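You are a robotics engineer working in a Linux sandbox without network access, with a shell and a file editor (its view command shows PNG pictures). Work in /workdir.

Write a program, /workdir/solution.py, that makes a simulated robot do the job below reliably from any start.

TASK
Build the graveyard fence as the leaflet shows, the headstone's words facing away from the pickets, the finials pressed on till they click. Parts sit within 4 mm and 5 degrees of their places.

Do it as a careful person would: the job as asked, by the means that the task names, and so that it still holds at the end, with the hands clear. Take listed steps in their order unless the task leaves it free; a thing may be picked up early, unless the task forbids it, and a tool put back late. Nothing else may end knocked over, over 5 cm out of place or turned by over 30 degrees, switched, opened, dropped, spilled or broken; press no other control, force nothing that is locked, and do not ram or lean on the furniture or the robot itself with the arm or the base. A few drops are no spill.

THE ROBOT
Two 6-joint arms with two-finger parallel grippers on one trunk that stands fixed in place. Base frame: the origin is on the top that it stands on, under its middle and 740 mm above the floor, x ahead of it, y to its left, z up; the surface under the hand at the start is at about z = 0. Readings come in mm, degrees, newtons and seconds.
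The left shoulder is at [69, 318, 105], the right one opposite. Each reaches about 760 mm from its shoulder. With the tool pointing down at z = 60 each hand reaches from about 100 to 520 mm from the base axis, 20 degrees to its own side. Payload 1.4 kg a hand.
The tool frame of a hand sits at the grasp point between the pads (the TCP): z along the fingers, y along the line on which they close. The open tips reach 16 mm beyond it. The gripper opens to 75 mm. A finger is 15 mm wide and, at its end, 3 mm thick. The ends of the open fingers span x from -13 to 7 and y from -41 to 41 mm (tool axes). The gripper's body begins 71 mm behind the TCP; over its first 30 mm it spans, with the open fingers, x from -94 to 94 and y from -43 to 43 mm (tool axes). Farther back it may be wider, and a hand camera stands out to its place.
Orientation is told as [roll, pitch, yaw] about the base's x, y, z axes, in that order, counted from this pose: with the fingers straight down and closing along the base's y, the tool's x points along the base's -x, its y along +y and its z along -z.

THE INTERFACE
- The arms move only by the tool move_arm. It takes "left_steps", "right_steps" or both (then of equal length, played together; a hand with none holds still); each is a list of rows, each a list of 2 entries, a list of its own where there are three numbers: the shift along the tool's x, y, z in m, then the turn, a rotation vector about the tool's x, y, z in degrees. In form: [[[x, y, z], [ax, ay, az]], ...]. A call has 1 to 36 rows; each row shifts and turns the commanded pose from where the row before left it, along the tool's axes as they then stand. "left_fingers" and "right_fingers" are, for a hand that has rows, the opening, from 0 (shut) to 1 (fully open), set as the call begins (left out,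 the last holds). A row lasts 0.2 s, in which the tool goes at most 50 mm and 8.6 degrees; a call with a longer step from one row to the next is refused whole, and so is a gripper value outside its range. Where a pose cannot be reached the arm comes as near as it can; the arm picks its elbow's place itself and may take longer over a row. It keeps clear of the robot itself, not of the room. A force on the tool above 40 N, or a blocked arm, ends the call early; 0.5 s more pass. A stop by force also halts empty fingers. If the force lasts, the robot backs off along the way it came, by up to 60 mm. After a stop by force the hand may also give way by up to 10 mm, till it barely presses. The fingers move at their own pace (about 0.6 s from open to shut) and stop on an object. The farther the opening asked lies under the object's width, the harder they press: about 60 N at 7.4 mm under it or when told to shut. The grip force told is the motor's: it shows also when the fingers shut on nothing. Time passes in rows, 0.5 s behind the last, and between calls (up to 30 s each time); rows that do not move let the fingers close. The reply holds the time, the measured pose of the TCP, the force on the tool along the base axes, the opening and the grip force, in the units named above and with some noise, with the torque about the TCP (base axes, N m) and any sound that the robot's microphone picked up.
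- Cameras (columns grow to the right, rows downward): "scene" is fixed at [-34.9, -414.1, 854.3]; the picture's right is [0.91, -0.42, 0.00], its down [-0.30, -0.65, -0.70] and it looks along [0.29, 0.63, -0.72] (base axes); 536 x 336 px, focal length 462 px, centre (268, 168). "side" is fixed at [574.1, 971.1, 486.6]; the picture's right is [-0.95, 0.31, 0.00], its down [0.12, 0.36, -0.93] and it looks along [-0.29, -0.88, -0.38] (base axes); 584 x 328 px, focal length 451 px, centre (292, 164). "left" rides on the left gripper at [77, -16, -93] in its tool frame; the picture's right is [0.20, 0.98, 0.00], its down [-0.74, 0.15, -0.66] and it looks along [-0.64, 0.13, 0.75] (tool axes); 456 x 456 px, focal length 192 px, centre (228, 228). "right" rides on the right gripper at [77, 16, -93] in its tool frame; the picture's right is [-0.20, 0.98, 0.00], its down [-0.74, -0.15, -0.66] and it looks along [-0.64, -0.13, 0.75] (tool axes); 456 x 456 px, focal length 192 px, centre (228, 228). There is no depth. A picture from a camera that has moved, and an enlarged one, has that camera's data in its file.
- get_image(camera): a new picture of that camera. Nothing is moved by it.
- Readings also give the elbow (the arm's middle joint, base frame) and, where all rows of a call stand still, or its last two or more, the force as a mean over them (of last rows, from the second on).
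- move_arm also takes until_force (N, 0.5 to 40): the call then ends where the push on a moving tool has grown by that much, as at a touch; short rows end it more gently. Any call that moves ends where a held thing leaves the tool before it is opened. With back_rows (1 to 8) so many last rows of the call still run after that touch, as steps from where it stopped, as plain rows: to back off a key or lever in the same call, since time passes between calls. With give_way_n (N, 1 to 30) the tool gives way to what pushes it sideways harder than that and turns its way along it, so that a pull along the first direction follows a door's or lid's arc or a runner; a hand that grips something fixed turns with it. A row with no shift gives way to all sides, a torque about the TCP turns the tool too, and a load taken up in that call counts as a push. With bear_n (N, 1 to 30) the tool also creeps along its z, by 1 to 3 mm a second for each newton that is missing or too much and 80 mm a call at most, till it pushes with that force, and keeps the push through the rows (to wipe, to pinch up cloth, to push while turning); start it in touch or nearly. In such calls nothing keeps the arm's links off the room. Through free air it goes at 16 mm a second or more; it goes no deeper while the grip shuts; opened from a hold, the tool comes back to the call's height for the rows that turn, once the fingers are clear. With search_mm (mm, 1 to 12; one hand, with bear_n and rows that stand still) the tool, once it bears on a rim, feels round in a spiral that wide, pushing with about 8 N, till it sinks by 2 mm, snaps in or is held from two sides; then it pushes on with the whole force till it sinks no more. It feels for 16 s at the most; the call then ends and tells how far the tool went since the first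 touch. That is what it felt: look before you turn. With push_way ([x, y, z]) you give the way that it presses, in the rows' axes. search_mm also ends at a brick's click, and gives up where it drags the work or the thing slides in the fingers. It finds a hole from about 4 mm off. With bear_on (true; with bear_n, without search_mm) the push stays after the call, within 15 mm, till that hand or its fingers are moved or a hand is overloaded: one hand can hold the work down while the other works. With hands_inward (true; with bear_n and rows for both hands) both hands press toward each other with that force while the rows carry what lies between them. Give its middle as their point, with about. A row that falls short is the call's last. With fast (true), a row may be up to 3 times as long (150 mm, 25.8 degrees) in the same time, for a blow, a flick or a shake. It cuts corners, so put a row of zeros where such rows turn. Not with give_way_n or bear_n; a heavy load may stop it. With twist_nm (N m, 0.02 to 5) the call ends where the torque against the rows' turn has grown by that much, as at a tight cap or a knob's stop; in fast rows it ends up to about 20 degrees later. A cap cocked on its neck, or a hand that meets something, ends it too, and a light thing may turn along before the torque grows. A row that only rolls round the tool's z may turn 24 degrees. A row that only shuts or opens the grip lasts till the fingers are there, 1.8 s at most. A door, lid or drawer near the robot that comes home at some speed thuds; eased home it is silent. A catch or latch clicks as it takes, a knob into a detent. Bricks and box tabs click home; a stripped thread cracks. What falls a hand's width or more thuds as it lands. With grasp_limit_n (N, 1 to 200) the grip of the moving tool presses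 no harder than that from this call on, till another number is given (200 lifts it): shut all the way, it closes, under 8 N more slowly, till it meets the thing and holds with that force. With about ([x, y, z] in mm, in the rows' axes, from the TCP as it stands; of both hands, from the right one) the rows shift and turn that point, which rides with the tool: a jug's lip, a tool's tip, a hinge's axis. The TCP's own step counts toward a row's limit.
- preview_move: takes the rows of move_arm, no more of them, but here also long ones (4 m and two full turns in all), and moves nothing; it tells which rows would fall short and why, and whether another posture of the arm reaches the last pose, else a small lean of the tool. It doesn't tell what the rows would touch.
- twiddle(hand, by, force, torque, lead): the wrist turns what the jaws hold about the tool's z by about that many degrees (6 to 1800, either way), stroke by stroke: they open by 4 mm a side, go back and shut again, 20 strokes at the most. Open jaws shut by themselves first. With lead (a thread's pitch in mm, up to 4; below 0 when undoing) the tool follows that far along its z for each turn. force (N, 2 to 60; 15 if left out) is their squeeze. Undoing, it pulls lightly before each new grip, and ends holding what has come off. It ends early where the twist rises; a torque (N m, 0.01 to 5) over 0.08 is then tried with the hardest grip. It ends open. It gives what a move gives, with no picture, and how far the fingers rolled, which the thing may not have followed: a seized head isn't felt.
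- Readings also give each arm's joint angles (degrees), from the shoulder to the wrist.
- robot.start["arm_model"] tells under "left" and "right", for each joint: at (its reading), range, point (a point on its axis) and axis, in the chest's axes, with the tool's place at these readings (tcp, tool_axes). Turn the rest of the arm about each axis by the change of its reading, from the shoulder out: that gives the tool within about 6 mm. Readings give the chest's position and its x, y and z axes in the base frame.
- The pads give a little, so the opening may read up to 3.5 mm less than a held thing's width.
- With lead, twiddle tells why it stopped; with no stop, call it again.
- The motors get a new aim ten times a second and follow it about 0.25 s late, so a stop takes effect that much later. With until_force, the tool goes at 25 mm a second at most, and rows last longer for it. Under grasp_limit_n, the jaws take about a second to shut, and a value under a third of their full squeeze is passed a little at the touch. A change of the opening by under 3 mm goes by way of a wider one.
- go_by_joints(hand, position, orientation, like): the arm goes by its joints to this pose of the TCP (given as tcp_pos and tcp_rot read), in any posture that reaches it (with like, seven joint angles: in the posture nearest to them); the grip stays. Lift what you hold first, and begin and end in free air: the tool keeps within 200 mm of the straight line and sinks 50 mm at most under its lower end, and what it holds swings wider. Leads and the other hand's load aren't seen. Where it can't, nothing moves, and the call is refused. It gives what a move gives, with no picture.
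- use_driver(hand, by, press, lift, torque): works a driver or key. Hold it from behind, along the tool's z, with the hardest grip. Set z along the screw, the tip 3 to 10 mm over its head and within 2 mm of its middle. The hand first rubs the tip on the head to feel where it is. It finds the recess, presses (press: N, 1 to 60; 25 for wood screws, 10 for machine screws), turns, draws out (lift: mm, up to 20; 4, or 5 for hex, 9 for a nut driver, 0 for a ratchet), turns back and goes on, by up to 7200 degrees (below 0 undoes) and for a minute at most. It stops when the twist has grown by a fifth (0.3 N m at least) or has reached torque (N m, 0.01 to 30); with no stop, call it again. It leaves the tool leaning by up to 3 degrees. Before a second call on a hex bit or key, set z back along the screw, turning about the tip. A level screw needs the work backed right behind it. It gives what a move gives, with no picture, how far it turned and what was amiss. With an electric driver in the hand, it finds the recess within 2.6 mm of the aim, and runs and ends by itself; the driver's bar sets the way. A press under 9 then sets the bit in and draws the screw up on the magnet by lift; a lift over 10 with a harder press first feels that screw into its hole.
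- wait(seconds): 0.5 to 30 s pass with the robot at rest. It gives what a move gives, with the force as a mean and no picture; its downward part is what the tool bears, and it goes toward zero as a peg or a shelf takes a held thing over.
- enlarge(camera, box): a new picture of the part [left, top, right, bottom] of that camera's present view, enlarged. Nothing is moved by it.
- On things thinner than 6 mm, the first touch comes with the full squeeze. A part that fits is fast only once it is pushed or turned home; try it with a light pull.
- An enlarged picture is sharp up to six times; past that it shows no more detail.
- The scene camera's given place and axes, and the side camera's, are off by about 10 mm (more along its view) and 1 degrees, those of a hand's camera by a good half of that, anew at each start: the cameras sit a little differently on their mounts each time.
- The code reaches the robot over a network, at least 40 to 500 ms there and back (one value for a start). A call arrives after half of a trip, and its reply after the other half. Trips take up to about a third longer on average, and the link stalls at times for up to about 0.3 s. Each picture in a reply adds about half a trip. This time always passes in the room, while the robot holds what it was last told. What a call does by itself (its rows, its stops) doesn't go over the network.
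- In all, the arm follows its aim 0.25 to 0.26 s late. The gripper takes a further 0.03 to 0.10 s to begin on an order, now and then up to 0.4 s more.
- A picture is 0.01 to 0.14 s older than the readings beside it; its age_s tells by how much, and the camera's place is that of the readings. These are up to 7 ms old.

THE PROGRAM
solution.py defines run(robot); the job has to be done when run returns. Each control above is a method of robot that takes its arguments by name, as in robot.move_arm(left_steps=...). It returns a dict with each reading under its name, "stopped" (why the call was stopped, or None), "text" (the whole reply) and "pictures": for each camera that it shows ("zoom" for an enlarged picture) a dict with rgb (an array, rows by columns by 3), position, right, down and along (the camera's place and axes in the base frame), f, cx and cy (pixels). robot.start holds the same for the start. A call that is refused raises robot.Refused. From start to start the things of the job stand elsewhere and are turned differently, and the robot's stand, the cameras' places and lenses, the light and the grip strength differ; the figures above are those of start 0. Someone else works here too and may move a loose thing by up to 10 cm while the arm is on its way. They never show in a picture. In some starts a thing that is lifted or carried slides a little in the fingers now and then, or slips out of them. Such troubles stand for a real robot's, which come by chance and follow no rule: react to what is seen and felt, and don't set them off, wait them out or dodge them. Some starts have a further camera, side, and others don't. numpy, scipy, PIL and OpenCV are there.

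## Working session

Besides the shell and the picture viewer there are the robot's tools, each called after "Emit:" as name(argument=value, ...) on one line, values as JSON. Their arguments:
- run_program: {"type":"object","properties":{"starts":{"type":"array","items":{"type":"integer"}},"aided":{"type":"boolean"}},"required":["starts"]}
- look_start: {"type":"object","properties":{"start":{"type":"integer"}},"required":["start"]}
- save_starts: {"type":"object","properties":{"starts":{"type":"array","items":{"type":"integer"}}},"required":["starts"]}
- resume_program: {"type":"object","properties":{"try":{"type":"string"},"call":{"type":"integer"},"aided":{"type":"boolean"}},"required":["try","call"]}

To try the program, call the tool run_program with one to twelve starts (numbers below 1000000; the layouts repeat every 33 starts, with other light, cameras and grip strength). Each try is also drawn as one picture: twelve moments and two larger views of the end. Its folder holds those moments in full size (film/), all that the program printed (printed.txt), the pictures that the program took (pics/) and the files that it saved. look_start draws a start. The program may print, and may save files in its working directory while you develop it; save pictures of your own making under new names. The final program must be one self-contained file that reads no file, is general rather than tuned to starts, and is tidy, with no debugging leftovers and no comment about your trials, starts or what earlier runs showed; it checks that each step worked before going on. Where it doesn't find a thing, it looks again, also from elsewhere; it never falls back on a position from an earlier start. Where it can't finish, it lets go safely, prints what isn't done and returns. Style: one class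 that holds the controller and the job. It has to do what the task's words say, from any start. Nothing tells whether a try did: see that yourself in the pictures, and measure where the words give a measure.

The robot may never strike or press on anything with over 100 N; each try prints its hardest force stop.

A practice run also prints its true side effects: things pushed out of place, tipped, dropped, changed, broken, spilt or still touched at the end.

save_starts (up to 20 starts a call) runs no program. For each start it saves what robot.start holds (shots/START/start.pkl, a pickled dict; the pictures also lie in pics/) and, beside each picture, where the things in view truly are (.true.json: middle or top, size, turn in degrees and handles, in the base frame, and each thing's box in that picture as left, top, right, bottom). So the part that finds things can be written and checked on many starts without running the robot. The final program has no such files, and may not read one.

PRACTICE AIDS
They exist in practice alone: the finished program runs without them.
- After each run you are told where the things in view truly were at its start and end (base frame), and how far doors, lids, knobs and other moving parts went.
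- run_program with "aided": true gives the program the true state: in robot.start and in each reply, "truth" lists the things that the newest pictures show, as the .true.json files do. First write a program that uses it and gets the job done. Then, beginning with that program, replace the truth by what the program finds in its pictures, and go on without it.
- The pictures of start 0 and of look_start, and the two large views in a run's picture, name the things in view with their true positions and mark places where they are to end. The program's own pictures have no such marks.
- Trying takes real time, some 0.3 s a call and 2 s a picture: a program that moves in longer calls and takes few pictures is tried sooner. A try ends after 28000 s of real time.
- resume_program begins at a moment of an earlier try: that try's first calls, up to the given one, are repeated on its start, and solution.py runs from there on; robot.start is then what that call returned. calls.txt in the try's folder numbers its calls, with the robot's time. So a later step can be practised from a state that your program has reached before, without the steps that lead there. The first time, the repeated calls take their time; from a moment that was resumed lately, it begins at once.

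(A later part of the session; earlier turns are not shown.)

```bash
cd /workdir && cat src/a_model.py
```

```text
"""Builds the graveyard fence: headstone, tall pickets, short pickets, rail, finials.

The outlines of the kit's parts are fitted to the edges in the pictures. One Kalman filter holds
the places of the parts together with the errors of the cameras and the arms, so each look also
calibrates the robot. The arms are steered by their joints: a small fading shake frees them of
their friction, and a push is asked for through their stiffness. Units: mm, degrees, newtons.
"""
from collections import Counter
from contextlib import suppress
from itertools import islice, product

import cv2
import numpy as np
from scipy.sparse.csgraph import dijkstra
from scipy.spatial import ConvexHull
from scipy.spatial.transform import Rotation


# ---------------------------------------------------------------- poses (4 x 4 matrices)

def unit(v):
    return v / (np.linalg.norm(v, axis=-1, keepdims=True) + 1e-12)


def pose(axes, origin):
    out = np.zeros(np.shape(axes)[:-2] + (4, 4))
    out[..., :3, :3], out[..., :3, 3], out[..., 3, 3] = axes, origin, 1
    return out


def shift(x=0.0, y=0.0, z=0.0):
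    return pose(np.eye(3), [x, y, z])


def turn(axis, angle):
    """A turn about x, y or z (0, 1, 2); an array of angles gives an array of poses."""
    i, j = (axis + 1) % 3, (axis + 2) % 3
    cos, sin = np.cos(np.radians(angle)), np.sin(np.radians(angle))
    out = np.zeros(np.shape(angle) + (4, 4)) + np.eye(4)
    out[..., i, i], out[..., i, j], out[..., j, i], out[..., j, j] = cos, -sin, sin, cos
    return out


def twist(step):
    """The pose of a shift and a rotation vector."""
    step = np.array(step, float)
    return pose(Rotation.from_rotvec(step[..., 3:], degrees=True).as_matrix(), step[..., :3])


def untwist(place):
    angles = Rotation.from_matrix(place[..., :3, :3]).as_rotvec(degrees=True)
    return np.concatenate([place[..., :3, 3], angles], -1)


def inv(place):
    return np.linalg.inv(place)


def carry(place, points):
    """Points of a pose's own frame, told in the outer frame."""
    points = np.asarray(points, float)
    if points.ndim == 1:
        return place[..., :3, :3] @ points + place[..., :3, 3]
    return points @ np.swapaxes(place[..., :3, :3], -1, -2) + place[..., None, :3, 3]


def lean(heading, tilt):
    """The tool pointing down, then tilted so that its fingers point toward the heading."""
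    return turn(2, heading) @ turn(1, 180 - tilt)


def bearing(v):
    return np.degrees(np.arctan2(v[1], v[0]))


def lattice(*ranges):
    """All points with one coordinate from each range."""
    return np.stack(np.meshgrid(*ranges, indexing="ij"), -1).reshape(-1, len(ranges)).astype(float)


def best_first(scored):
    return sorted(scored, key=lambda entry: -entry[0])


def span(reach, step):
    """Evenly spaced numbers from about -reach to reach, with zero among them."""
    count = round(reach / step)
    return np.arange(-count, count + 1) * step


# ---------------------------------------------------------------- shapes
# A shape has samples of its edges (for seeing), convex solids (for hiding and colliding) and
# points on its skin. An edge sample is a row with these columns:

POINT, TANGENT, FACE_A, FACE_B, OUTWARD = (slice(i, i + 3) for i in range(0, 15, 3))
SHARP, TONE = 15, 16
PLAIN, DARK, WARM = 0, 1, 2  # how the inside of an outline differs from its outside


def circle(radius, z, x=0.0, y=0.0, count=40):
    angle = np.arange(count) * 2 * np.pi / count
    return np.c_[x + radius * np.cos(angle), y + radius * np.sin(angle), np.full(count, z)]


def oblong(x0, x1, y0, y1, z):
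    y0, y1 = sorted((y0, y1))
    return np.array([[x1, y0, z], [x1, y1, z], [x0, y1, z], [x0, y0, z]], float)


def box(x0, x1, y0, y1, z0, z1):
    return [oblong(x0, x1, y0, y1, z0), oblong(x0, x1, y0, y1, z1)]


def lathe(profile, count=40, x=0.0):
    """The loops of a round body, from pairs of radius and height."""
    return [circle(radius, z, x, count=count) for radius, z in profile]


def loft(loops, tone=PLAIN, step=3.0, skip=(), creases=True):
    """Edge samples of the surface through a stack of loops; skip names loops to leave out."""
    loops = np.array(loops)
    middles = np.broadcast_to(loops.mean(1, keepdims=True), loops.shape)
    here = np.concatenate([middles[:1], loops, middles[-1:]])
    ahead = np.roll(here, -1, 1)
    faces = unit(np.cross(ahead[1:] - here[:-1], here[1:] - ahead[:-1]))
    rings = np.delete(np.stack([here[1:-1], ahead[1:-1], faces[:-1], faces[1:]], 2), list(skip), 0)
    ribs = np.stack([here[1:-2], here[2:-1], faces[1:-1], np.roll(faces[1:-1], 1, 1)], 2)
    edges = np.concatenate([rings, ribs]).reshape(-1, 4, 3)
    counts = np.linalg.norm((edges[:, 1] - edges[:, 0]) / step, axis=1).round().astype(int).clip(1)
    along = np.concatenate([(np.arange(n) + 0.5) / n for n in counts])[:, None]
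    start, end, a, b = np.repeat(edges, counts, 0).transpose(1, 0, 2)
    return np.c_[start + along * (end - start), unit(end - start), a, b, unit(a + b),
                 creases & ((a * b).sum(1) < 0.3), np.full(len(a), tone)]


def spot(radius, z, x, y, tone, count=28):
    """Edge samples of a hole or a screw head in a level face."""
    points = circle(radius, z, x, y, count)
    outward, up = unit(points - [x, y, z]), np.tile([0, 0, 1.0], (count, 1))
    return np.c_[points, np.cross(up, outward), up, up, outward, np.tile([1, tone], (count, 1))]


def shape(solids, edges=(), grain=10.0):
    hulls, skin = [], []
    for loops in solids:
        hull = ConvexHull(np.concatenate(loops))
        hulls.append(np.unique(hull.equations.round(4), axis=0))
        spread = []
        for corners in hull.points[hull.simplices]:
            n = int(2 * np.ptp(corners, axis=0).max() / grain) + 1
            mix = np.array([(i, j, n - i - j) for i in range(n + 1) for j in range(n + 1 - i)])
            spread.append(mix @ corners / n)
        spread = np.concatenate(spread)
        spread = spread[np.argsort(-np.linalg.norm(spread - hull.points.mean(0), axis=1))]
        kept = np.unique((spread / grain).round(), axis=0, return_index=True)[1]
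        skin += [hull.points[hull.vertices], spread[kept]]
    skin = np.unique(np.concatenate(skin).round(2), axis=0)
    return {"edges": np.concatenate([np.zeros((0, 17)), *edges]), "solids": hulls, "skin": skin,
            "low": skin.min(0), "high": skin.max(0), "middle": (skin.min(0) + skin.max(0)) / 2}


def slot(x, z0, z1):
    """The four walls that take the headstone's foot: their solids and their edges."""
    walls = [box(x + a, x + a + 5, -33.4, 33.4, z0, z1) for a in (-12.4, 7.4)]
    walls += [box(x - 7.5, x + 7.5, 28.5 * s, 33.4 * s, z0, z1) for s in (-1, 1)]
    outer = box(x - 12.4, x + 12.4, -33.3, 33.3, z0, z1)
    return walls, loft(outer + box(x - 7.6, x + 7.6, -28.5, 28.5, z0, z1)[::-1], step=2)


def picket(height):
    shaft = [(5, 0), (8, 4), (8, height - 4), (5, height)]
    collar = [(8, 88), (12.4, 94), (12.4, 98)]
    edges = loft(lathe(shaft[:2] + collar + [(8, 98)] + shaft[2:]), DARK, 3, (2, 5), False)
    return shape([lathe(shaft, 10), lathe(collar, 10)], [edges])


def finger(side):
    """A finger with its slide; the pad lies in the plane y = 0."""
    cuts = [(-48, -58.3, 6.3, 3.0, 22.1), (-36, -49.6, 6.3, 2.25, 17.1),
            (-24, -39.2, 6.3, 1.6, 12.0), (-14, -30.0, 6.3, 1.0, 7.7), (-6, -22.7, 6.3, 0.45, 6.3),
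            (0, -17.2, 6.3, 0.1, 5.2), (8, -10.2, 6.3, 0.1, 3.75), (13.6, -5.0, 6.2, 0.0, 2.8)]
    loops = [oblong(x0, x1, side * y0, side * y1, z) for z, x0, x1, y0, y1 in cuts]
    tip = oblong(-3.5, 4.0, 0, side * 2.5, 15.5)
    root = box(-88, 6.3, side * 3, side * 25, -57, -48)
    x = -28 if side > 0 else -88
    slide = box(x, x + 28, -side * 23, side * 27, -71, -57)
    edges = loft(loops, DARK, 2, range(len(loops) - 1), False)
    return shape([loops[:4], loops[3:] + [tip], root, slide], [edges], 8)


def make_shapes():
    """The kit's parts, what holds them, and the robot's own limbs, each in its own frame."""
    plate, ridge = box(-58, 26, -125, 125, 0, 12), box(-19, 19, -120, 120, 12, 44)
    base_walls, base_slot = slot(-40, 12, 25.5)
    base_edges = [loft(plate, step=5), loft(ridge, step=5), base_slot]
    base_edges += [spot(8.1, 44, 0, y, DARK) for y in HOLES]
    base_edges += [spot(3.5, 12, -40, y, WARM, 10) for y in (-105, 105)]
    block, sole = box(-46, 46, -46, 46, 0, 33.7), box(-20, 20, -45, 45, 0, 6)
    holder_walls, holder_slot = slot(0, 6, 19)
    rail = box(-16, 16, -120, 120, 0, 12)
    finial = [(11.5, 0), (11.5, 17), (5.7, 20.6), (10.2, 28.3), (8.1, 35.6), (1.5, 48)]
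    finial_edges = loft(lathe(finial), step=1.5, skip=(2,), creases=False)
    finial_edges[:, SHARP] = np.isclose(finial_edges[:, 2], 17)  # the top of its collar
    arc = np.linspace(0, np.pi, 15)
    rim = np.r_[[[28, 0]], np.c_[28 * np.cos(arc), 48 + 28 * np.sin(arc)], [[-28, 0]]]
    stone = [np.c_[np.full(len(rim), x), rim] for x in (-7, 7)]
    raised = [loop + [0, 0, 6] for loop in stone]
    sheet = [oblong(-96.5, -96, -210, 210, 8), oblong(52.5, 53, -210, 210, 265)]
    sheet_edges = loft(sheet, DARK, 12, creases=False)
    sheet_edges[:, OUTWARD] *= -1  # the paper is brighter than what lies round it
    camera = carry(shift(88, 0, -104) @ turn(1, -41), lattice(*[(-15, 15)] * 3))
    stalk = [oblong(-20, -19, -8, 8, -128), oblong(-20, 80, -9, 9, -112),
             oblong(70, 80, -9, 9, -92)]
    dome = [np.r_[circle(r, z, y=72, count=12), circle(r, z, y=-72, count=12)]
            for r, z in ((48, 0), (47, 45), (34, 66), (12, 79))]
    return {
        "base": shape([plate, ridge] + base_walls, base_edges, 30),
        "block": shape([block], [loft(block, WARM)], 30),
        "holder": shape([sole] + holder_walls, [loft(sole, WARM), holder_slot], 30),
        "filled-holder": shape([sole, raised] + holder_walls,
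                               [loft(sole, WARM), holder_slot, loft(raised, step=2)], 30),
        "leaflet": shape([sheet + [oblong(-96, 96, -200, 200, 0)]], [sheet_edges], 60),
        "strip": shape([[oblong(410, 750, -450, 450, 0), oblong(545, 750, -450, 450, 275)]],
                       grain=500),
        "base holes": shape([[circle(9, z, 0, y, 8) for z in (43, 44)] for y in HOLES]),
        "block holes": shape([[circle(9, z, x, y, 8) for z in (33, 34)] for x, y in SOCKETS]),
        "stone": shape([stone], [loft(stone, step=2)]),
        "tall": picket(165),
        "short": picket(135),
        "rail": shape([rail], [loft(rail, WARM, 4)] + [spot(8.6, 12, 0, y, PLAIN) for y in HOLES]),
        "finial": shape([lathe(finial[:3], 10), lathe(finial[2:], 10)], [finial_edges]),
        "finger+": finger(1),
        "finger-": finger(-1),
        "palm": shape([box(-86, -2, -43, 43, -84, -70), box(-94, -72, -16, 16, -112, -84),
                       lathe([(29, -198), (29, -84)], 10, -44)], grain=12),
        "camera": shape([[camera], stalk], grain=12),
        "wrist": shape([box(-30, 30, -33, 33, -30, 30), lathe([(30, 28), (30, 92)], 8, 74),
                        box(0, 74, -33, 33, 20, 60)], grain=22),
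        "forearm": shape([box(30, 250, -24, 24, 36, 84), box(-42, 70, -42, 42, -42, 84)], grain=22),
        "upper arm": shape([box(-26, 26, -30, 30, 0, 264), box(-38, 38, -48, 48, 190, 300),
                            lathe([(34, -30), (34, 75)], 10), box(-26, 26, -44, 44, -30, 60)],
                           grain=40),
        "shoulder": shape([lathe([(52, -105), (52, 30)], 10)], grain=40),
        "guard": shape([dome, lathe([(65, 0), (64, 112), (46, 142), (15, 159)], 16)], grain=200),
        "mast": shape([lathe([(50, 0), (50, 45), (36, 100)], 10),
                       [circle(22, 60, count=8), circle(22, 560, -170, count=8)],
                       box(-195, -135, -28, 28, 530, 680), box(-175, -90, -75, 75, 650, 730)],
                      grain=80),
    }


def gap(points, kind, place, far=45.0):
    """For each set of points, how near it comes to a body (far, if it is no nearer)."""
    body, local = SHAPES[kind], carry(inv(place), points)
    near = ((local > body["low"] - far) & (local < body["high"] + far)).all(-1)
    out = np.full(near.shape, far)
    if near.any():
        local = local[near].T
        out[near] = np.min([(p[:, :3] @ local + p[:, 3:]).max(0) for p in body["solids"]], 0)
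    return out.min(-1).clip(max=far)


HOLES = (-90, -30, 30, 90)
SOCKETS, SOCKET_DEPTH = lattice((-28, 28), (-28, 28)), 28
BLACK = ("tall", "short", "finger+", "finger-", "palm", "shoulder", "mast")
SHAPES = make_shapes()
LIMBS = ("shoulder", "upper arm", "forearm", "wrist")


# ---------------------------------------------------------------- arms

HAND = {"left": -1, "right": 1}
FOOT = {"left": shift(60, 300, 105), "right": shift(60, -300, 105)}
LOWEST = np.array([-146, -86, 24, -86, 12, -116.0])
HIGHEST = np.array([171, 116, 173, 88, 168, 116.0])
STIFFNESS = np.array([80, 80, 80, 10, 10, 10.0])  # N m per radian
FRICTION = np.array([0.35, 0.6, 0.65, 1.0, 0.9, 0.9])  # how far a moving joint trails
SHAKE = np.array([0.5, 1.1, -0.9, 1.2, 1.05, 0.75])  # a swing that just frees each joint
SAG = np.array([0, 1, 0, 3, 5, 0.0])  # unread bend for each metre of the hand's lever
POSTURE = np.array([30, 0, 100, 60, 90, 0.0])  # the middle of the working range


def chain(side, joints):
    """The frames of the six links and of the tool, from the arm's foot."""
    s, q = HAND[side], np.moveaxis(np.asarray(joints, float), -1, 0)
    frames = [turn(2, s * q[0])]
    for step in (shift(20) @ turn(1, q[1]), shift(z=264) @ turn(1, q[2] - 90),
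                 shift(245, 0, 60) @ turn(1, q[3]), shift(74) @ turn(2, s * (90 - q[4])),
                 shift(35.3) @ turn(0, s * q[5]), shift(131, 0, -44) @ turn(1, 90)):
        frames.append(frames[-1] @ step)
    return np.array(frames)


def joint_lines(side, frames):
    """Each joint's axis and a point on it."""
    s = HAND[side]
    axes = [sign * frame[..., :3, k]
            for frame, k, sign in zip(frames, (2, 1, 1, 1, 2, 0), (s, 1, 1, 1, -s, s))]
    return np.array(axes), frames[:6, ..., :3, 3]


def solve_joints(side, tool):
    """The joint angles for a pose of the tool told from the arm's foot, or None."""
    s = HAND[side]
    wrist = carry(tool, [-44, 0, -166.3])
    heading = bearing(wrist)
    local = turn(2, -heading) @ tool
    swing, pitch = np.arcsin(np.clip(local[1, 2], -1, 1)), np.arctan2(-local[2, 2], local[0, 2])
    out, up = np.hypot(*wrist[:2]) - 20 - 74 * np.cos(pitch), wrist[2] + 74 * np.sin(pitch)
    fore = np.hypot(245, 60)
    cos = (out ** 2 + up ** 2 - 264 ** 2 - fore ** 2) / (2 * 264 * fore)
    if abs(cos) > 1:
        return None
    shoulder = np.arctan2(out, up) - np.arctan2(fore * np.sqrt(1 - cos ** 2), 264 + fore * cos)
    elbow = np.arccos(cos) + np.arctan2(60, 245)
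    shoulder, elbow, pitch, swing = np.degrees([shoulder, elbow, pitch, swing])
    rest = turn(2, -swing) @ turn(1, -pitch) @ local
    roll = np.degrees(np.arctan2(rest[2, 1], rest[1, 1]))
    return np.array([s * heading, shoulder, elbow, pitch + 90 - shoulder - elbow,
                     90 - s * swing, s * roll])


def effort(change):
    """The length of a move in joint space."""
    return np.linalg.norm(change * [1, 1, 1, 0.6, 0.6, 0.4], axis=-1)


def shortest_way(nodes, free):
    """The sets of angles that lead from the first to the second by moves that are free, or None.
    The more moves prove blocked, the more the short ones are preferred."""
    length, checked = effort(nodes[:, None] - nodes), set()
    for blocked in range(150):
        cost = np.where(length > 0, 8 + length + blocked * length ** 2 / 600, 0)
        before, way = dijkstra(cost, indices=1, return_predecessors=True)[1], [0]
        while before[way[-1]] >= 0:
            way.append(before[way[-1]])
        if way[-1] != 1:
            break
        for a, b in zip(way, way[1:]):
            if (a, b) not in checked and not free(nodes[a], nodes[b]):
                length[a, b] = length[b, a] = 0
                break
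            checked.add((a, b))
        else:
            return list(nodes[way[1:]])
    return None


def tool_steps(side, path):
    """The shift and turn of the tool, in its own axes, from each set of angles to the next."""
    tools = chain(side, path)[6]
    return untwist(inv(tools[:-1]) @ tools[1:])


def divide(side, path, pace, swing):
    """A path of joint angles, less its start, in steps of at most pace mm and swing degrees."""
    out = []
    for start, end in zip(path, path[1:]):
        steps = tool_steps(side, np.linspace(start, end, 9)) * 8
        count = max(np.linalg.norm(steps[:, :3], axis=1).max() / pace,
                    np.linalg.norm(steps[:, 3:], axis=1).max() / swing)
        out.append(np.linspace(start, end, int(count) + 2)[1:])
    return np.concatenate(out)


def read_tool(reply, side):
    axes = Rotation.from_euler("xyz", reply[side + "_tcp_rot"], degrees=True).as_matrix()
    return pose(axes, reply[side + "_tcp_pos"]) @ lean(0, 0)


# ---------------------------------------------------------------- pictures

def camera_pose(picture):
    axes = Rotation.from_matrix(np.c_[picture["right"], picture["down"], picture["along"]])
    return pose(axes.as_matrix(), picture["position"])


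def develop(picture, camera):
    """Adds the two layers in which edges are sought: brightness and warmth of colour."""
    rgb = picture["rgb"].astype(np.float32)
    bright = rgb.mean(2) / max(70.0, float(np.percentile(rgb, 70)))
    warm = np.log((rgb[..., 0] + 25) / (rgb[..., 2] + 25))
    layers = np.dstack([cv2.GaussianBlur(bright, (0, 0), 0.7), cv2.GaussianBlur(warm, (0, 0), 1.0)])
    return dict(picture, camera=camera, layers=layers, size=np.array(rgb.shape[1::-1]), fields={})


def project(picture, points):
    centre = [picture["cx"] - 0.5, picture["cy"] - 0.5]
    return points[..., :2] * (picture["f"] / np.maximum(points[..., 2:], 1.0)) + centre


def in_frame(picture, points, border=4):
    pixels = project(picture, points)
    inside = (pixels > border) & (pixels < picture["size"] - 1 - border)
    return inside.all(-1) & (points[..., 2] > 15)


def sample(image, pixels):
    pixels = pixels.astype(np.float32)
    return cv2.remap(image, pixels[..., 0], pixels[..., 1], cv2.INTER_CUBIC,
                     borderMode=cv2.BORDER_REPLICATE)


def hidden(points, eye, kind, place, grow):
    """Which points a body, grown by a margin, hides from the eye."""
    body, back = SHAPES[kind], inv(place)
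    points, eye, grow = carry(back, points), carry(back, eye), np.zeros(len(points)) + grow
    miss = np.linalg.norm(np.cross(unit(points - eye), body["middle"] - eye), axis=1)
    near = np.flatnonzero(miss < np.linalg.norm(body["high"] - body["middle"]) + grow)
    out = np.zeros(len(points), bool)
    for planes in body["solids"] if len(near) else ():
        a = points[near] @ planes[:, :3].T + planes[:, 3] - grow[near, None]
        b = planes[:, :3] @ eye + planes[:, 3] - grow[near, None]
        cut = a / (a - b + 1e-9)
        enter = np.where(a > 0, np.where(b > 0, 2, cut), 0).max(1)
        out[near] |= enter < np.where((b > 0) & (a <= 0), cut, 1).min(1)
    return out


def facing(kind, eye):
    """The edge samples of a shape that are turned to an eye given in the shape's frame."""
    edges = SHAPES[kind]["edges"]
    sight = unit(eye - edges[:, POINT])
    a, b = (sight * edges[:, FACE_A]).sum(1), (sight * edges[:, FACE_B]).sum(1)
    crease = (edges[:, SHARP] > 0) & (a > 0.04) & (b > 0.04)
    edges = edges.copy()
    edges[crease & (a != b), TONE] = PLAIN
    return edges[((a * b < 0) | crease) & (np.abs((sight * edges[:, TANGENT]).sum(1)) < 0.97)]


def trace(picture, view, edges):
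    """Pixels and outward normals of edge samples; view is the shape's pose in the camera."""
    pixels, ahead, outside = (project(picture, carry(view, edges[:, POINT] + 0.1 * step))
                              for step in (0, edges[:, TANGENT], edges[:, OUTWARD]))
    normals = unit(ahead - pixels)[:, ::-1] * [-1, 1]
    return pixels, normals * np.where(((outside - pixels) * normals).sum(1) < 0, -1, 1)[:, None]


def nearest_edges(picture, pixels, normals, tones, reach):
    """For each sample: how far along its normal the likeliest edge lies, and its strength."""
    steps = span(reach + 1, 0.5)
    line = pixels[:, None] + steps[:, None] * normals[:, None]
    aside = (normals[:, ::-1] * [1, -1])[:, None]
    profile = np.mean([sample(picture["layers"], line + k * aside) for k in (-1.5, 0, 1.5)], 0)
    slope = profile[:, 2:] - profile[:, :-2]
    power = np.where((tones == DARK)[:, None], slope[..., 0], np.linalg.norm(slope, axis=2))
    power[(tones == WARM)[:, None] & (slope[..., 1] > -0.01)] = 0
    before, peak, after, steps = power[:, :-2], power[:, 1:-1], power[:, 2:], steps[2:-2]
    found = np.where((peak > before) & (peak >= after) & (peak > 0.022), peak, 0)
    pick = np.arange(len(pixels)), (np.sqrt(found) / (1 + (steps / (0.7 * reach)) ** 2)).argmax(1)
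    bend = np.minimum(before[pick] - 2 * peak[pick] + after[pick], -1e-9)
    return steps[pick[1]] + np.clip(0.25 * (before[pick] - after[pick]) / bend, -1, 1), found[pick]


def edge_fields(picture, blur):
    """For each tone, the direction of the edges at every pixel, faded where they are faint."""
    if blur not in picture["fields"]:
        layers = cv2.GaussianBlur(picture["layers"], (0, 0), blur)
        slope = (cv2.Sobel(layers, -1, 1, 0) + 1j * cv2.Sobel(layers, -1, 0, 1)) * (blur / 8)
        slope[..., 1] *= 1.5
        size = np.abs(slope)
        fields = np.array([(slope ** 2).sum(2) / ((size ** 2).sum(2) + 0.02 ** 2),
                           slope[..., 0] / np.hypot(size[..., 0], 0.04),
                           -slope[..., 1] / np.hypot(size[..., 1], 0.06)], np.complex64)
        fields[:, [0, -1]] = fields[:, :, [0, -1]] = 0
        picture["fields"][blur] = fields * picture.get("mask", True)
    return picture["fields"][blur]


def agreement(picture, points, normals, tones, blur):
    """How well each of many placings of an outline (points in the camera) lies on edges."""
    (width, height), scale = picture["size"].tolist(), picture["f"] / points[..., 2].clip(1)
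    u = (points[..., 0] * scale + picture["cx"]).clip(0, width - 1).astype(np.int32)
    v = (points[..., 1] * scale + picture["cy"]).clip(0, height - 1).astype(np.int32)
    way = (normals[:, 0] - 1j * normals[:, 1]) ** np.where(tones == PLAIN, 2, 1)
    met = edge_fields(picture, blur).take((tones.astype(np.int32) * height + v) * width + u)
    return (met @ way.astype(np.complex64)).real / len(tones)
```

```bash
cd /workdir && ls runs/027_start413/pics | head -30; cat tools/mont.py; cat src/z_debug.py
```

```text
000_left.json
000_left.png
000_right.json
000_right.png
000_scene.json
000_scene.png
000_side.json
000_side.png
006_scene.json
006_scene.png
007_side.json
007_side.png
009_zoom.json
009_zoom.png
010_zoom.json
010_zoom.png
011_zoom.json
011_zoom.png
012_zoom.json
012_zoom.png
013_zoom.json
013_zoom.png
014_zoom.json
014_zoom.png
015_zoom.json
015_zoom.png
021_left.json
021_left.png
025_left.json
025_left.png
import sys
from PIL import Image, ImageDraw
def mont(files,out,cols=3,scale=1.0,label=True):
    ims=[Image.open(f).convert('RGB') if isinstance(f,str) else Image.fromarray(f) for f in files]
    w=int(max(i.width for i in ims)*scale);h=int(max(i.height for i in ims)*scale)
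    rows=(len(ims)+cols-1)//cols
    M=Image.new('RGB',(w*cols,h*rows))
    for k,i in enumerate(ims):
        i=i.resize((int(i.width*scale),int(i.height*scale)),Image.LANCZOS)
        if label and isinstance(files[k],str):
            ImageDraw.Draw(i).text((2,2),files[k][-34:],fill=(255,255,0))
        M.paste(i,((k%cols)*w,(k//cols)*h))
    M.save(out)
if __name__=='__main__':
    mont(sys.argv[4:],sys.argv[1],int(sys.argv[2]),float(sys.argv[3]))


import pickle, time, builtins, os
np.set_printoptions(precision=1, suppress=True, linewidth=220)
_LOG = open("dbg.txt", "w"); _T0 = time.time(); _N = [0, 0]
def _note(self, *a):
    builtins.print(f"[{_N[1]} {self.reply['time']:.0f}s {time.time()-_T0:.0f}r]", *a, file=_LOG, flush=True)
def _draw(self, p, scale=2):
    im = cv2.resize(p["rgb"], None, fx=scale, fy=scale, interpolation=cv2.INTER_CUBIC)
    B = self.bodies(); names = [n for n in B if len(SHAPES[B[n][0]]["edges"])]
    for n, rows in self.outlines(p, names).items():
        for u in trace(p, inv(self.eye(p["camera"])) @ B[n][1], rows)[0]:
            x, y = np.floor((u + .5) * scale - .5).astype(int); im[y:y+2, x:x+2] = (0, 255, 0)
    return im
def _show(self, pictures, marks):
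    os.makedirs("ov", exist_ok=True); ids = []
    for p in pictures:
        _N[0] += 1; ids.append(_N[0])
        cv2.imwrite(f"ov/{_N[0]:03d}.jpg", _draw(self, p)[..., ::-1], [1, 88])
    self.note("  look", ids, [p["camera"] for p in pictures], " ".join(f"{n if isinstance(n,str) else n[1]}:{s:.2f}/{c}".replace(" ", "") for n, (s, c) in marks.items()))
FenceBuilder.note = _note; FenceBuilder.show = _show; FenceBuilder.draw = _draw; FenceBuilder.rated = []
def _heard(self, reply):
    known = ("time", "left", "right", "chest", "text", "pictures", "truth")
    extra = {k: v for k, v in reply.items() if not k.startswith(known) and v}
    if extra: self.note("  !!", extra)
FenceBuilder.heard = _heard
class _Counter:
    def __init__(s, r): s._r = r
    def __getattr__(s, n):
        f = getattr(s._r, n)
        if n in ("start", "Refused"): return f
        def g(**k):
            _N[1] += 1
            return f(**k)
        return g
_init = FenceBuilder.__init__
def _init2(self, robot): _init(self, robot); self.robot = _Counter(robot)
FenceBuilder.__init__ = _init2
def _checkpoint(self, name):
    pickle.dump({k: v if k != "lens" else {c: {a: b for a, b in p.items() if a in ("f", "cx", "cy", "size", "camera")} for c, p in v.items()} for k, v in self.__dict__.items() if k not in ("robot", "reply")}, open(f"ck_{_N[1]:04d}.pkl", "wb"))
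FenceBuilder.checkpoint = _checkpoint
```

```bash
cd /workdir && cat src/d_move.py; cat tools/t17.py; ls tools
```

```text
    # ------------------------------------------------------------ moving

    def read(self, reply):
        """Takes in the readings after a move, and notes a click of the held part."""
        side, self.reply = self.side, reply
        joints = solve_joints(side, inv(FOOT[side]) @ read_tool(reply, side))
        moved = np.abs(joints - self.joints[side])
        self.fade((side, "play"), np.exp(-moved / 2), PLAY)
        self.fade((side, "wander"), np.exp(-np.linalg.norm(moved) / 30), WANDER)
        self.joints[side], self.width[side] = joints, reply[side + "_width"]
        if any(sound in str(reply.get("heard")) for sound in ("snap", "click")):
            self.clicked.add(self.held)
        self.heard(reply)  #D

    def rows(self, path):
        """The steps that take the commanded pose through these joint angles."""
        steps = tool_steps(self.side, np.vstack([self.command[self.side], path]))
        return {self.side + "_steps": [[(s[:3] / 1000).tolist(), s[3:].tolist()] for s in steps]}

    def play(self, path, opening=None):
        """Commands these joint angles one after another."""
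        side = self.side
        path = np.clip(path, LOWEST, HIGHEST)
        path = divide(side, np.vstack([self.command[side], path]), 45, 8)
        fingers = {} if opening is None else {side + "_fingers": opening / 75}
        for first in range(0, len(path), 36):
            part = path[first:first + 36]
            self.read(self.robot.move_arm(**self.rows(part), **fingers))
            self.command[side] = part[-1]
            if self.reply["stopped"] or "out of reach" in self.reply["text"]:
                self.command[side] = self.joints[side]
                raise RuntimeError(self.reply["stopped"] or "a pose was out of reach")

    def glide(self, waypoints, pace=30, opening=None):
        """Moves through these readings, with the command ahead by what friction takes."""
        side, path = self.side, []
        for start, end in zip([self.joints[side]] + list(waypoints), waypoints):
            lead = FRICTION * np.clip(end - start, -1, 1) + self.trim[side]
            path += [*(divide(side, [start, end], pace, 7) + lead), end + lead]
        self.play(path, opening)

    def shake(self, joints, count=16, start=None):
        """Ends at these readings with a fading shake, so that friction leaves no error. Close to
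        the robot's own body the shake is smaller."""
        swing = np.outer(np.linspace(1.5, 0.5, count) * (-1.0) ** (np.arange(count) // 2), SHAKE)
        behind = np.outer(np.linspace(1, -1, count).clip(0), 0 if start is None else start - joints)
        for size in (1, 0.6, 0):
            path = np.vstack([joints + behind + size * swing, joints]) + self.trim[self.side]
            if self.allowed(path):
                self.play(path)
                return
        raise RuntimeError("a pose is too near the robot's own body")

    def reach(self, tool, slack=0):
        """Readings for a pose; where it is too high, the tool may lean outward by up to slack."""
        outward = turn(2, bearing(tool[:3, 3] - self.state[self.side, "foot"][:3, 3]))
        for angle in np.arange(0, slack + 1, 2):
            axes = (outward @ turn(1, -angle) @ inv(outward) @ tool)[:3, :3]
            joints = self.joints_for(pose(axes, carry(tool, [0, 0, 8])) @ shift(z=-8))
            if joints is not None:
                return joints
        return None

    def must_reach(self, tool):
        joints = self.reach(tool, 26)
        if joints is None:
            raise RuntimeError("a pose is out of reach")
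        return joints

    def miss(self, joints, points):
        """How far the farthest of these points of the tool is from where the readings put it."""
        wanted = carry(self.frames(self.side, joints)[6], points)
        return np.linalg.norm((wanted - carry(self.tool(), points)) * [1, 1, 0.6], axis=-1).max()

    def settle(self, joints, points, within):
        """Shakes the arm into these readings, and learns what it lacks to get there."""
        side = self.side
        for _ in range(3):
            if self.miss(joints, points) < within:
                break
            self.shake(joints)
            lack = np.clip(joints - self.joints[side], -0.8, 0.8)
            self.trim[side] = np.clip(self.trim[side] + 0.5 * lack, -1.5, 1.5)
            self.note("  settle", round(self.miss(joints, points), 1), (lack * 100).round(), (self.trim[side] * 100).round())  #D

    def slide(self, tool, pace=12):
        """Moves the tool straight to a pose near by."""
        here = self.tool()
        step = untwist(inv(here) @ tool)
        shares = np.linspace(0, 1, int(np.linalg.norm(step[:3]) / 30) + 2)[1:]
        self.glide([self.must_reach(here @ twist(step * share)) for share in shares], pace)

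    def raised(self, heading, radius):
        """Readings that hold the hand high, in this direction from the arm's foot."""
        above = FOOT[self.side] @ turn(2, heading) @ shift(radius, 0, 165)
        return self.must_reach(above @ lean(0, 35))

    def choose_parking(self):
        """Readings at which the arm, turned to its own side, is least in the fixed cameras' way."""
        options, cells = [], TABLE[TABLE[:, 0] < 480]
        for rank, (heading, radius) in enumerate(product(PARKING[self.side], (480, 540))):
            joints = self.raised(heading, radius)
            arm = self.arm_bodies(self.side, joints)
            seen = sum(self.in_sight(self.lens[camera], cells, arm).mean() for camera in self.fixed)
            options.append((seen - rank / 500, joints))
        return best_first(options)[0][1]

    def park(self):
        """Lifts the hand and turns the arm out of the cameras' way."""
        parked = self.parking[self.side]
        if effort(parked - self.joints[self.side]) < 8:
            return True
        if not self.things or not self.travel([parked]):
            self.glide([self.raised(HAND[self.side] * self.joints[self.side][0], 320), parked])
        return True

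    # ------------------------------------------------------------ keeping clear

    def floor(self):
        """How high the arm must keep to pass over loose things, also over those yet to be found."""
        if any(name not in self.things for name in PICKETS):
            return 195
        return HEIGHT[self.side] if "stone" in self.things else 110

    def room(self, joints, opening=None, ignore=(), height=None):
        """For each set of readings, how near the arm and its load come to anything. The table
        counts as TRAVEL_ROOM away at the given height, or else at the arm's travelling height. A
        leaflet that has not been found counts as filling the whole strip in which it may stand."""
        side, own = self.side, self.arm_bodies(self.side, joints, opening)
        moving = [body for name, body in own.items() if name[1] != "shoulder"]
        if self.held and self.held not in ignore:
            moving.append((self.things[self.held], own[side, "palm"][1] @ self.state[self.held]))
        still = [(*body, MARGINS.get(body[0], 0)) for name, body in self.bodies().items()
                 if name not in own and name not in ignore and name != self.held]
        still += [("strip", strip, 0) for name, strip in STRIPS.items()
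                  if name not in self.things and "strip" not in ignore]
        believed = own[side, "palm"][1] @ inv(FOOT[side] @ chain(side, joints)[6])
        limbs = [(*own[side, kind], SELF_MARGIN) for kind in ("shoulder", "upper arm")]
        limbs += [("guard", believed @ shift(*foot[:2, 3]), 0) for foot in FOOT.values()]
        out, height = np.full(len(joints), 45.0), height or self.floor()
        for kind, places in moving:
            body = SHAPES[kind]
            far = np.linalg.norm(body["high"] - body["middle"]) + 45
            middles, skins = carry(places, body["middle"][None]), carry(places, body["skin"])
            if kind != "upper arm":
                out = np.minimum(out, skins[..., 2].min(1) * TRAVEL_ROOM / height)
            for other, place, margin in still + (limbs if kind not in LIMBS else []):
                near = gap(middles, other, place, far) < far
                if near.any():
                    place = place[near] if place.ndim == 3 else place
                    out[near] = np.minimum(out[near],
                                           gap(skins[near], other, place, 45.0 + margin) - margin)
        return out

    def route(self, goal, opening=None):
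        """Waypoints from here to these readings that keep clear of everything, or None. Where an
        end is tight, the room asked for grows with the distance from it; each new try asks less."""
        ends = np.array([self.joints[self.side], goal])
        tight, most, growth = self.room(ends, opening) - 1.5, TRAVEL_ROOM, 1.0

        def spare(path):
            needed = (tight.clip(max=most) + growth * effort(path[:, None] - ends)).min(1)
            return self.room(path, opening) - needed.clip(max=TRAVEL_ROOM)

        def free(start, end):
            return spare(np.linspace(start, end, int(effort(end - start) / 1.5) + 3)).min() >= 0

        if free(*ends):
            return [goal]
        here, there = self.frames(self.side, ends)[6]
        line = here @ twist(np.linspace(0, untwist(inv(here) @ there), 5))
        lifted = (self.reach(shift(*step) @ tool, 24) for tool in line
                  for step in lattice(span(25, 25), span(25, 25), (30, 70, 110)))
        lifted = [joints for joints in lifted if joints is not None]
        for spread, most, growth in ((10, 18, 1.0), (20, 12, 0.5), (35, 8, 0.2), (20, 3, 0.12)):
            shares = self.random.uniform(-0.3, 1.3, (80, 1)).clip(0, 1)
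            nodes = ends[0] + shares * (ends[1] - ends[0]) + self.random.normal(0, spread, (80, 6))
            nodes = np.vstack([nodes.clip(LOWEST + 4, HIGHEST - 4), *lifted])
            way = shortest_way(np.r_[ends, nodes[spare(nodes) > 10 * growth]], free)
            if way:
                return way
        return None

    def allowed(self, path):
        """Whether the robot itself would follow these joint angles."""
        try:
            reply = self.robot.preview_move(**self.rows(np.clip(path, LOWEST, HIGHEST)))
        except self.robot.Refused:
            return False
        if "fall short" in reply["text"]: self.note("  preview", len(path), reply["text"][27:170])  #D
        return "fall short" not in reply["text"]

    def travel(self, column, opening=None):
        """Goes to the first of these readings, if there is a way and the rest are in reach too."""
        waypoints = self.route(column[0], opening)
        self.note("  travel", column[0], waypoints and len(waypoints))  #D
        if waypoints is None:
            return False
        path = np.vstack([self.command[self.side], *waypoints, *column[1:]])
        pace = effort(np.diff(path, axis=0)).sum() / (34 - len(path)) + 1e-6
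        if not self.allowed(np.concatenate([np.linspace(a, b, int(effort(b - a) / pace) + 2)[1:]
                                            for a, b in zip(path, path[1:])])):
            return False
        self.glide(waypoints, opening=opening)
        return True

    def approaches(self, name, place, grip, rise, opening):
        """The ways straight down to a part at this place, held by this grip, best first. Each has
        a score, the part's turn about its own axis, and the readings from top to bottom. Less is
        asked once the part is in the hand."""
        found, scene = [], self.eye("scene")[:3, 3]
        slacks, least = ((2, 6, 12, 22), 0) if self.held else ((0, 2, 10, 18), 2)
        spins = turn(2, np.arange(0, 360, SYMMETRY[self.things[name]]))
        tools, tips = place @ spins @ grip, lattice([0], (-opening / 2, opening / 2), [15.5])
        usable = (tools[:, 2, 2] < 0.1) & (carry(tools, tips)[..., 2].min(1) > 0)
        for spin, tool in zip(spins[usable], tools[usable]):
            column = []
            for share, slack in zip((0, 0.35, 0.7, 1), slacks):
                joints = self.reach(shift(z=share * rise) @ tool, slack)
                if joints is None:
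                    break
                column.insert(0, joints)
            else:
                spare = np.minimum(joints - LOWEST, HIGHEST - joints)
                reached = self.frames(self.side, np.array(column))[6]
                leans = np.linalg.norm(untwist(inv(tool) @ reached)[:, 3:], axis=1)
                cost = ((25 - spare).clip(0).sum() / 6 + leans[0] / 3 + leans[1:] @ leans[1:] / 4
                        + abs(joints[4] - 90) / 20 + abs(joints[5]) / 60
                        - 3 * unit(scene - tool[:3, 3]) @ tool[:3, 2])
                found.append((cost, spin, column))
        if not found:
            return []
        joints = np.concatenate([column for _, _, column in found])
        rooms = self.room(joints, opening, (name, "strip"), 4).reshape(len(found), -1).min(1)
        found = [(min(room, 14) + min(room - 7, 0) - cost, spin, column)
                 for room, (cost, spin, column) in zip(rooms, found) if room > least]
        return best_first(found)

"""offline: whole job with ideal sensing, random joint errors"""
from t9 import *
import sol
sol.print=lambda *a:0
def trial(s,seed):
    rng=np.random.default_rng([s,seed]); b=world(s)
    if not all(n in b.things for n in PARTS): b=world(s+33)
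    log=[]; low=[]
    for side in HAND:
        b.state[side,'zero']=rng.normal(0,1.3,6)*[1,2,1.2,1.9,1.5,1.6]; b.state[side,'sag']=np.zeros(6)
        b.joints[side]=b.command[side]=b.parking[side]
    if 'leaflet 0' in b.things: b.state['leaflet 0']=shift(*rng.normal([-8,5],6))@b.state['leaflet 0']
    if seed%2:   # someone moves a loose thing
        n=str(rng.choice(['rail','rail']+FINIALS))
        for _ in range(200):
            P=shift(*(unit(rng.normal(size=2))*rng.uniform(40,100)))@b.state[n]
            if P[0,3]>20 and gap(carry(P,SHAPES[b.things[n]]['skin'])[None],'guard',shift(60,300))[0]>8 and not b.crowded(b.things[n],P,8,(n,)): b.state[n]=P; log.append(f'mv {n}{P[:2,3].round()}'); break
    b.calibrated=set(HAND); b.words_known=True
    def note(*a):
        if a[0]=='MISHAP':
            log.append('!'+str(a[1]))
            if os.environ.get('STOP'):
                pickle.dump({k:v for k,v in b.__dict__.items() if not callable(v) and k not in('robot','reply')},open(f'/tmp/stop_{s}_{seed}.pkl','wb')); sys.exit()
        if a[0]==' RELOCATE': log.append(f'R {a[1]} {a[2][0]}{a[3]}')
        if a[0]==' plans' and a[2] and a[2][0][0]<-12: log.append(f'{a[1]}:{a[2][0][0]}')
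    b.note=note; b.checkpoint=lambda n:0
    def go(q,opening=None):
        b.joints[b.side]=b.command[b.side]=np.array(q)
        if opening: b.width[b.side]=opening
    b.play=lambda path,opening=None: go(path[-1],opening)
    b.glide=lambda way,pace=0,opening=None: go(way[-1],opening)
    b.shake=lambda q,*a: go(q)
    b.allowed=lambda p:True; b.look=b.confirm=b.inspect=lambda *a:{}
    def cg(): b.width[b.side]=b.grip['width']
    b.check_grip=cg
    def lower(seat,h,c):
        b.must_reach(shift(z=h)@seat@inv(b.state[b.held])); go(b.must_reach(shift(z=max(h,0))@seat@inv(b.state[b.held]))); return max(h,0)
    b.lower=lower; b.press=lambda s:b.clicked.add(b.held); b.back_off=lambda:0
    t0=time.time(); b.work(); u=b.undone()
    import builtins; builtins.print(s,seed,'FAIL' if u else 'ok',u or '',b.state['left','zero'].round().astype(int)[1:4],'; '.join(dict.fromkeys(log))[:230],f'{time.time()-t0:.0f}s',flush=True)
for seed in map(int,sys.argv[1].split(',')):
    for s in (map(int,sys.argv[2:]) if sys.argv[2:] else range(33)):
        try: trial(s,seed)
        except FileNotFoundError: print(s,'no data')
cal1.py
cal2.py
cal3.py
cal4.py
cal5.py
cal6.py
cal7.py
ck.py
dbg.txt
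dsum.sh
ed.py
explib.py
kin.py
lg.sh
mont.py
o1.txt
o2.txt
ov
p.out
py
resume.sh
sol.py
sum.sh
t1.py
t10.py
t11.py
t12.py
t13.py
t14.py
t15.py
t16.py
t17.py
t2.py
t3.py
t30.py
t31.py
t32.py
t33.py
t4.py
t5.py
t6.py
t7.py
t8.py
t9.py
truth.py
vis.py
```

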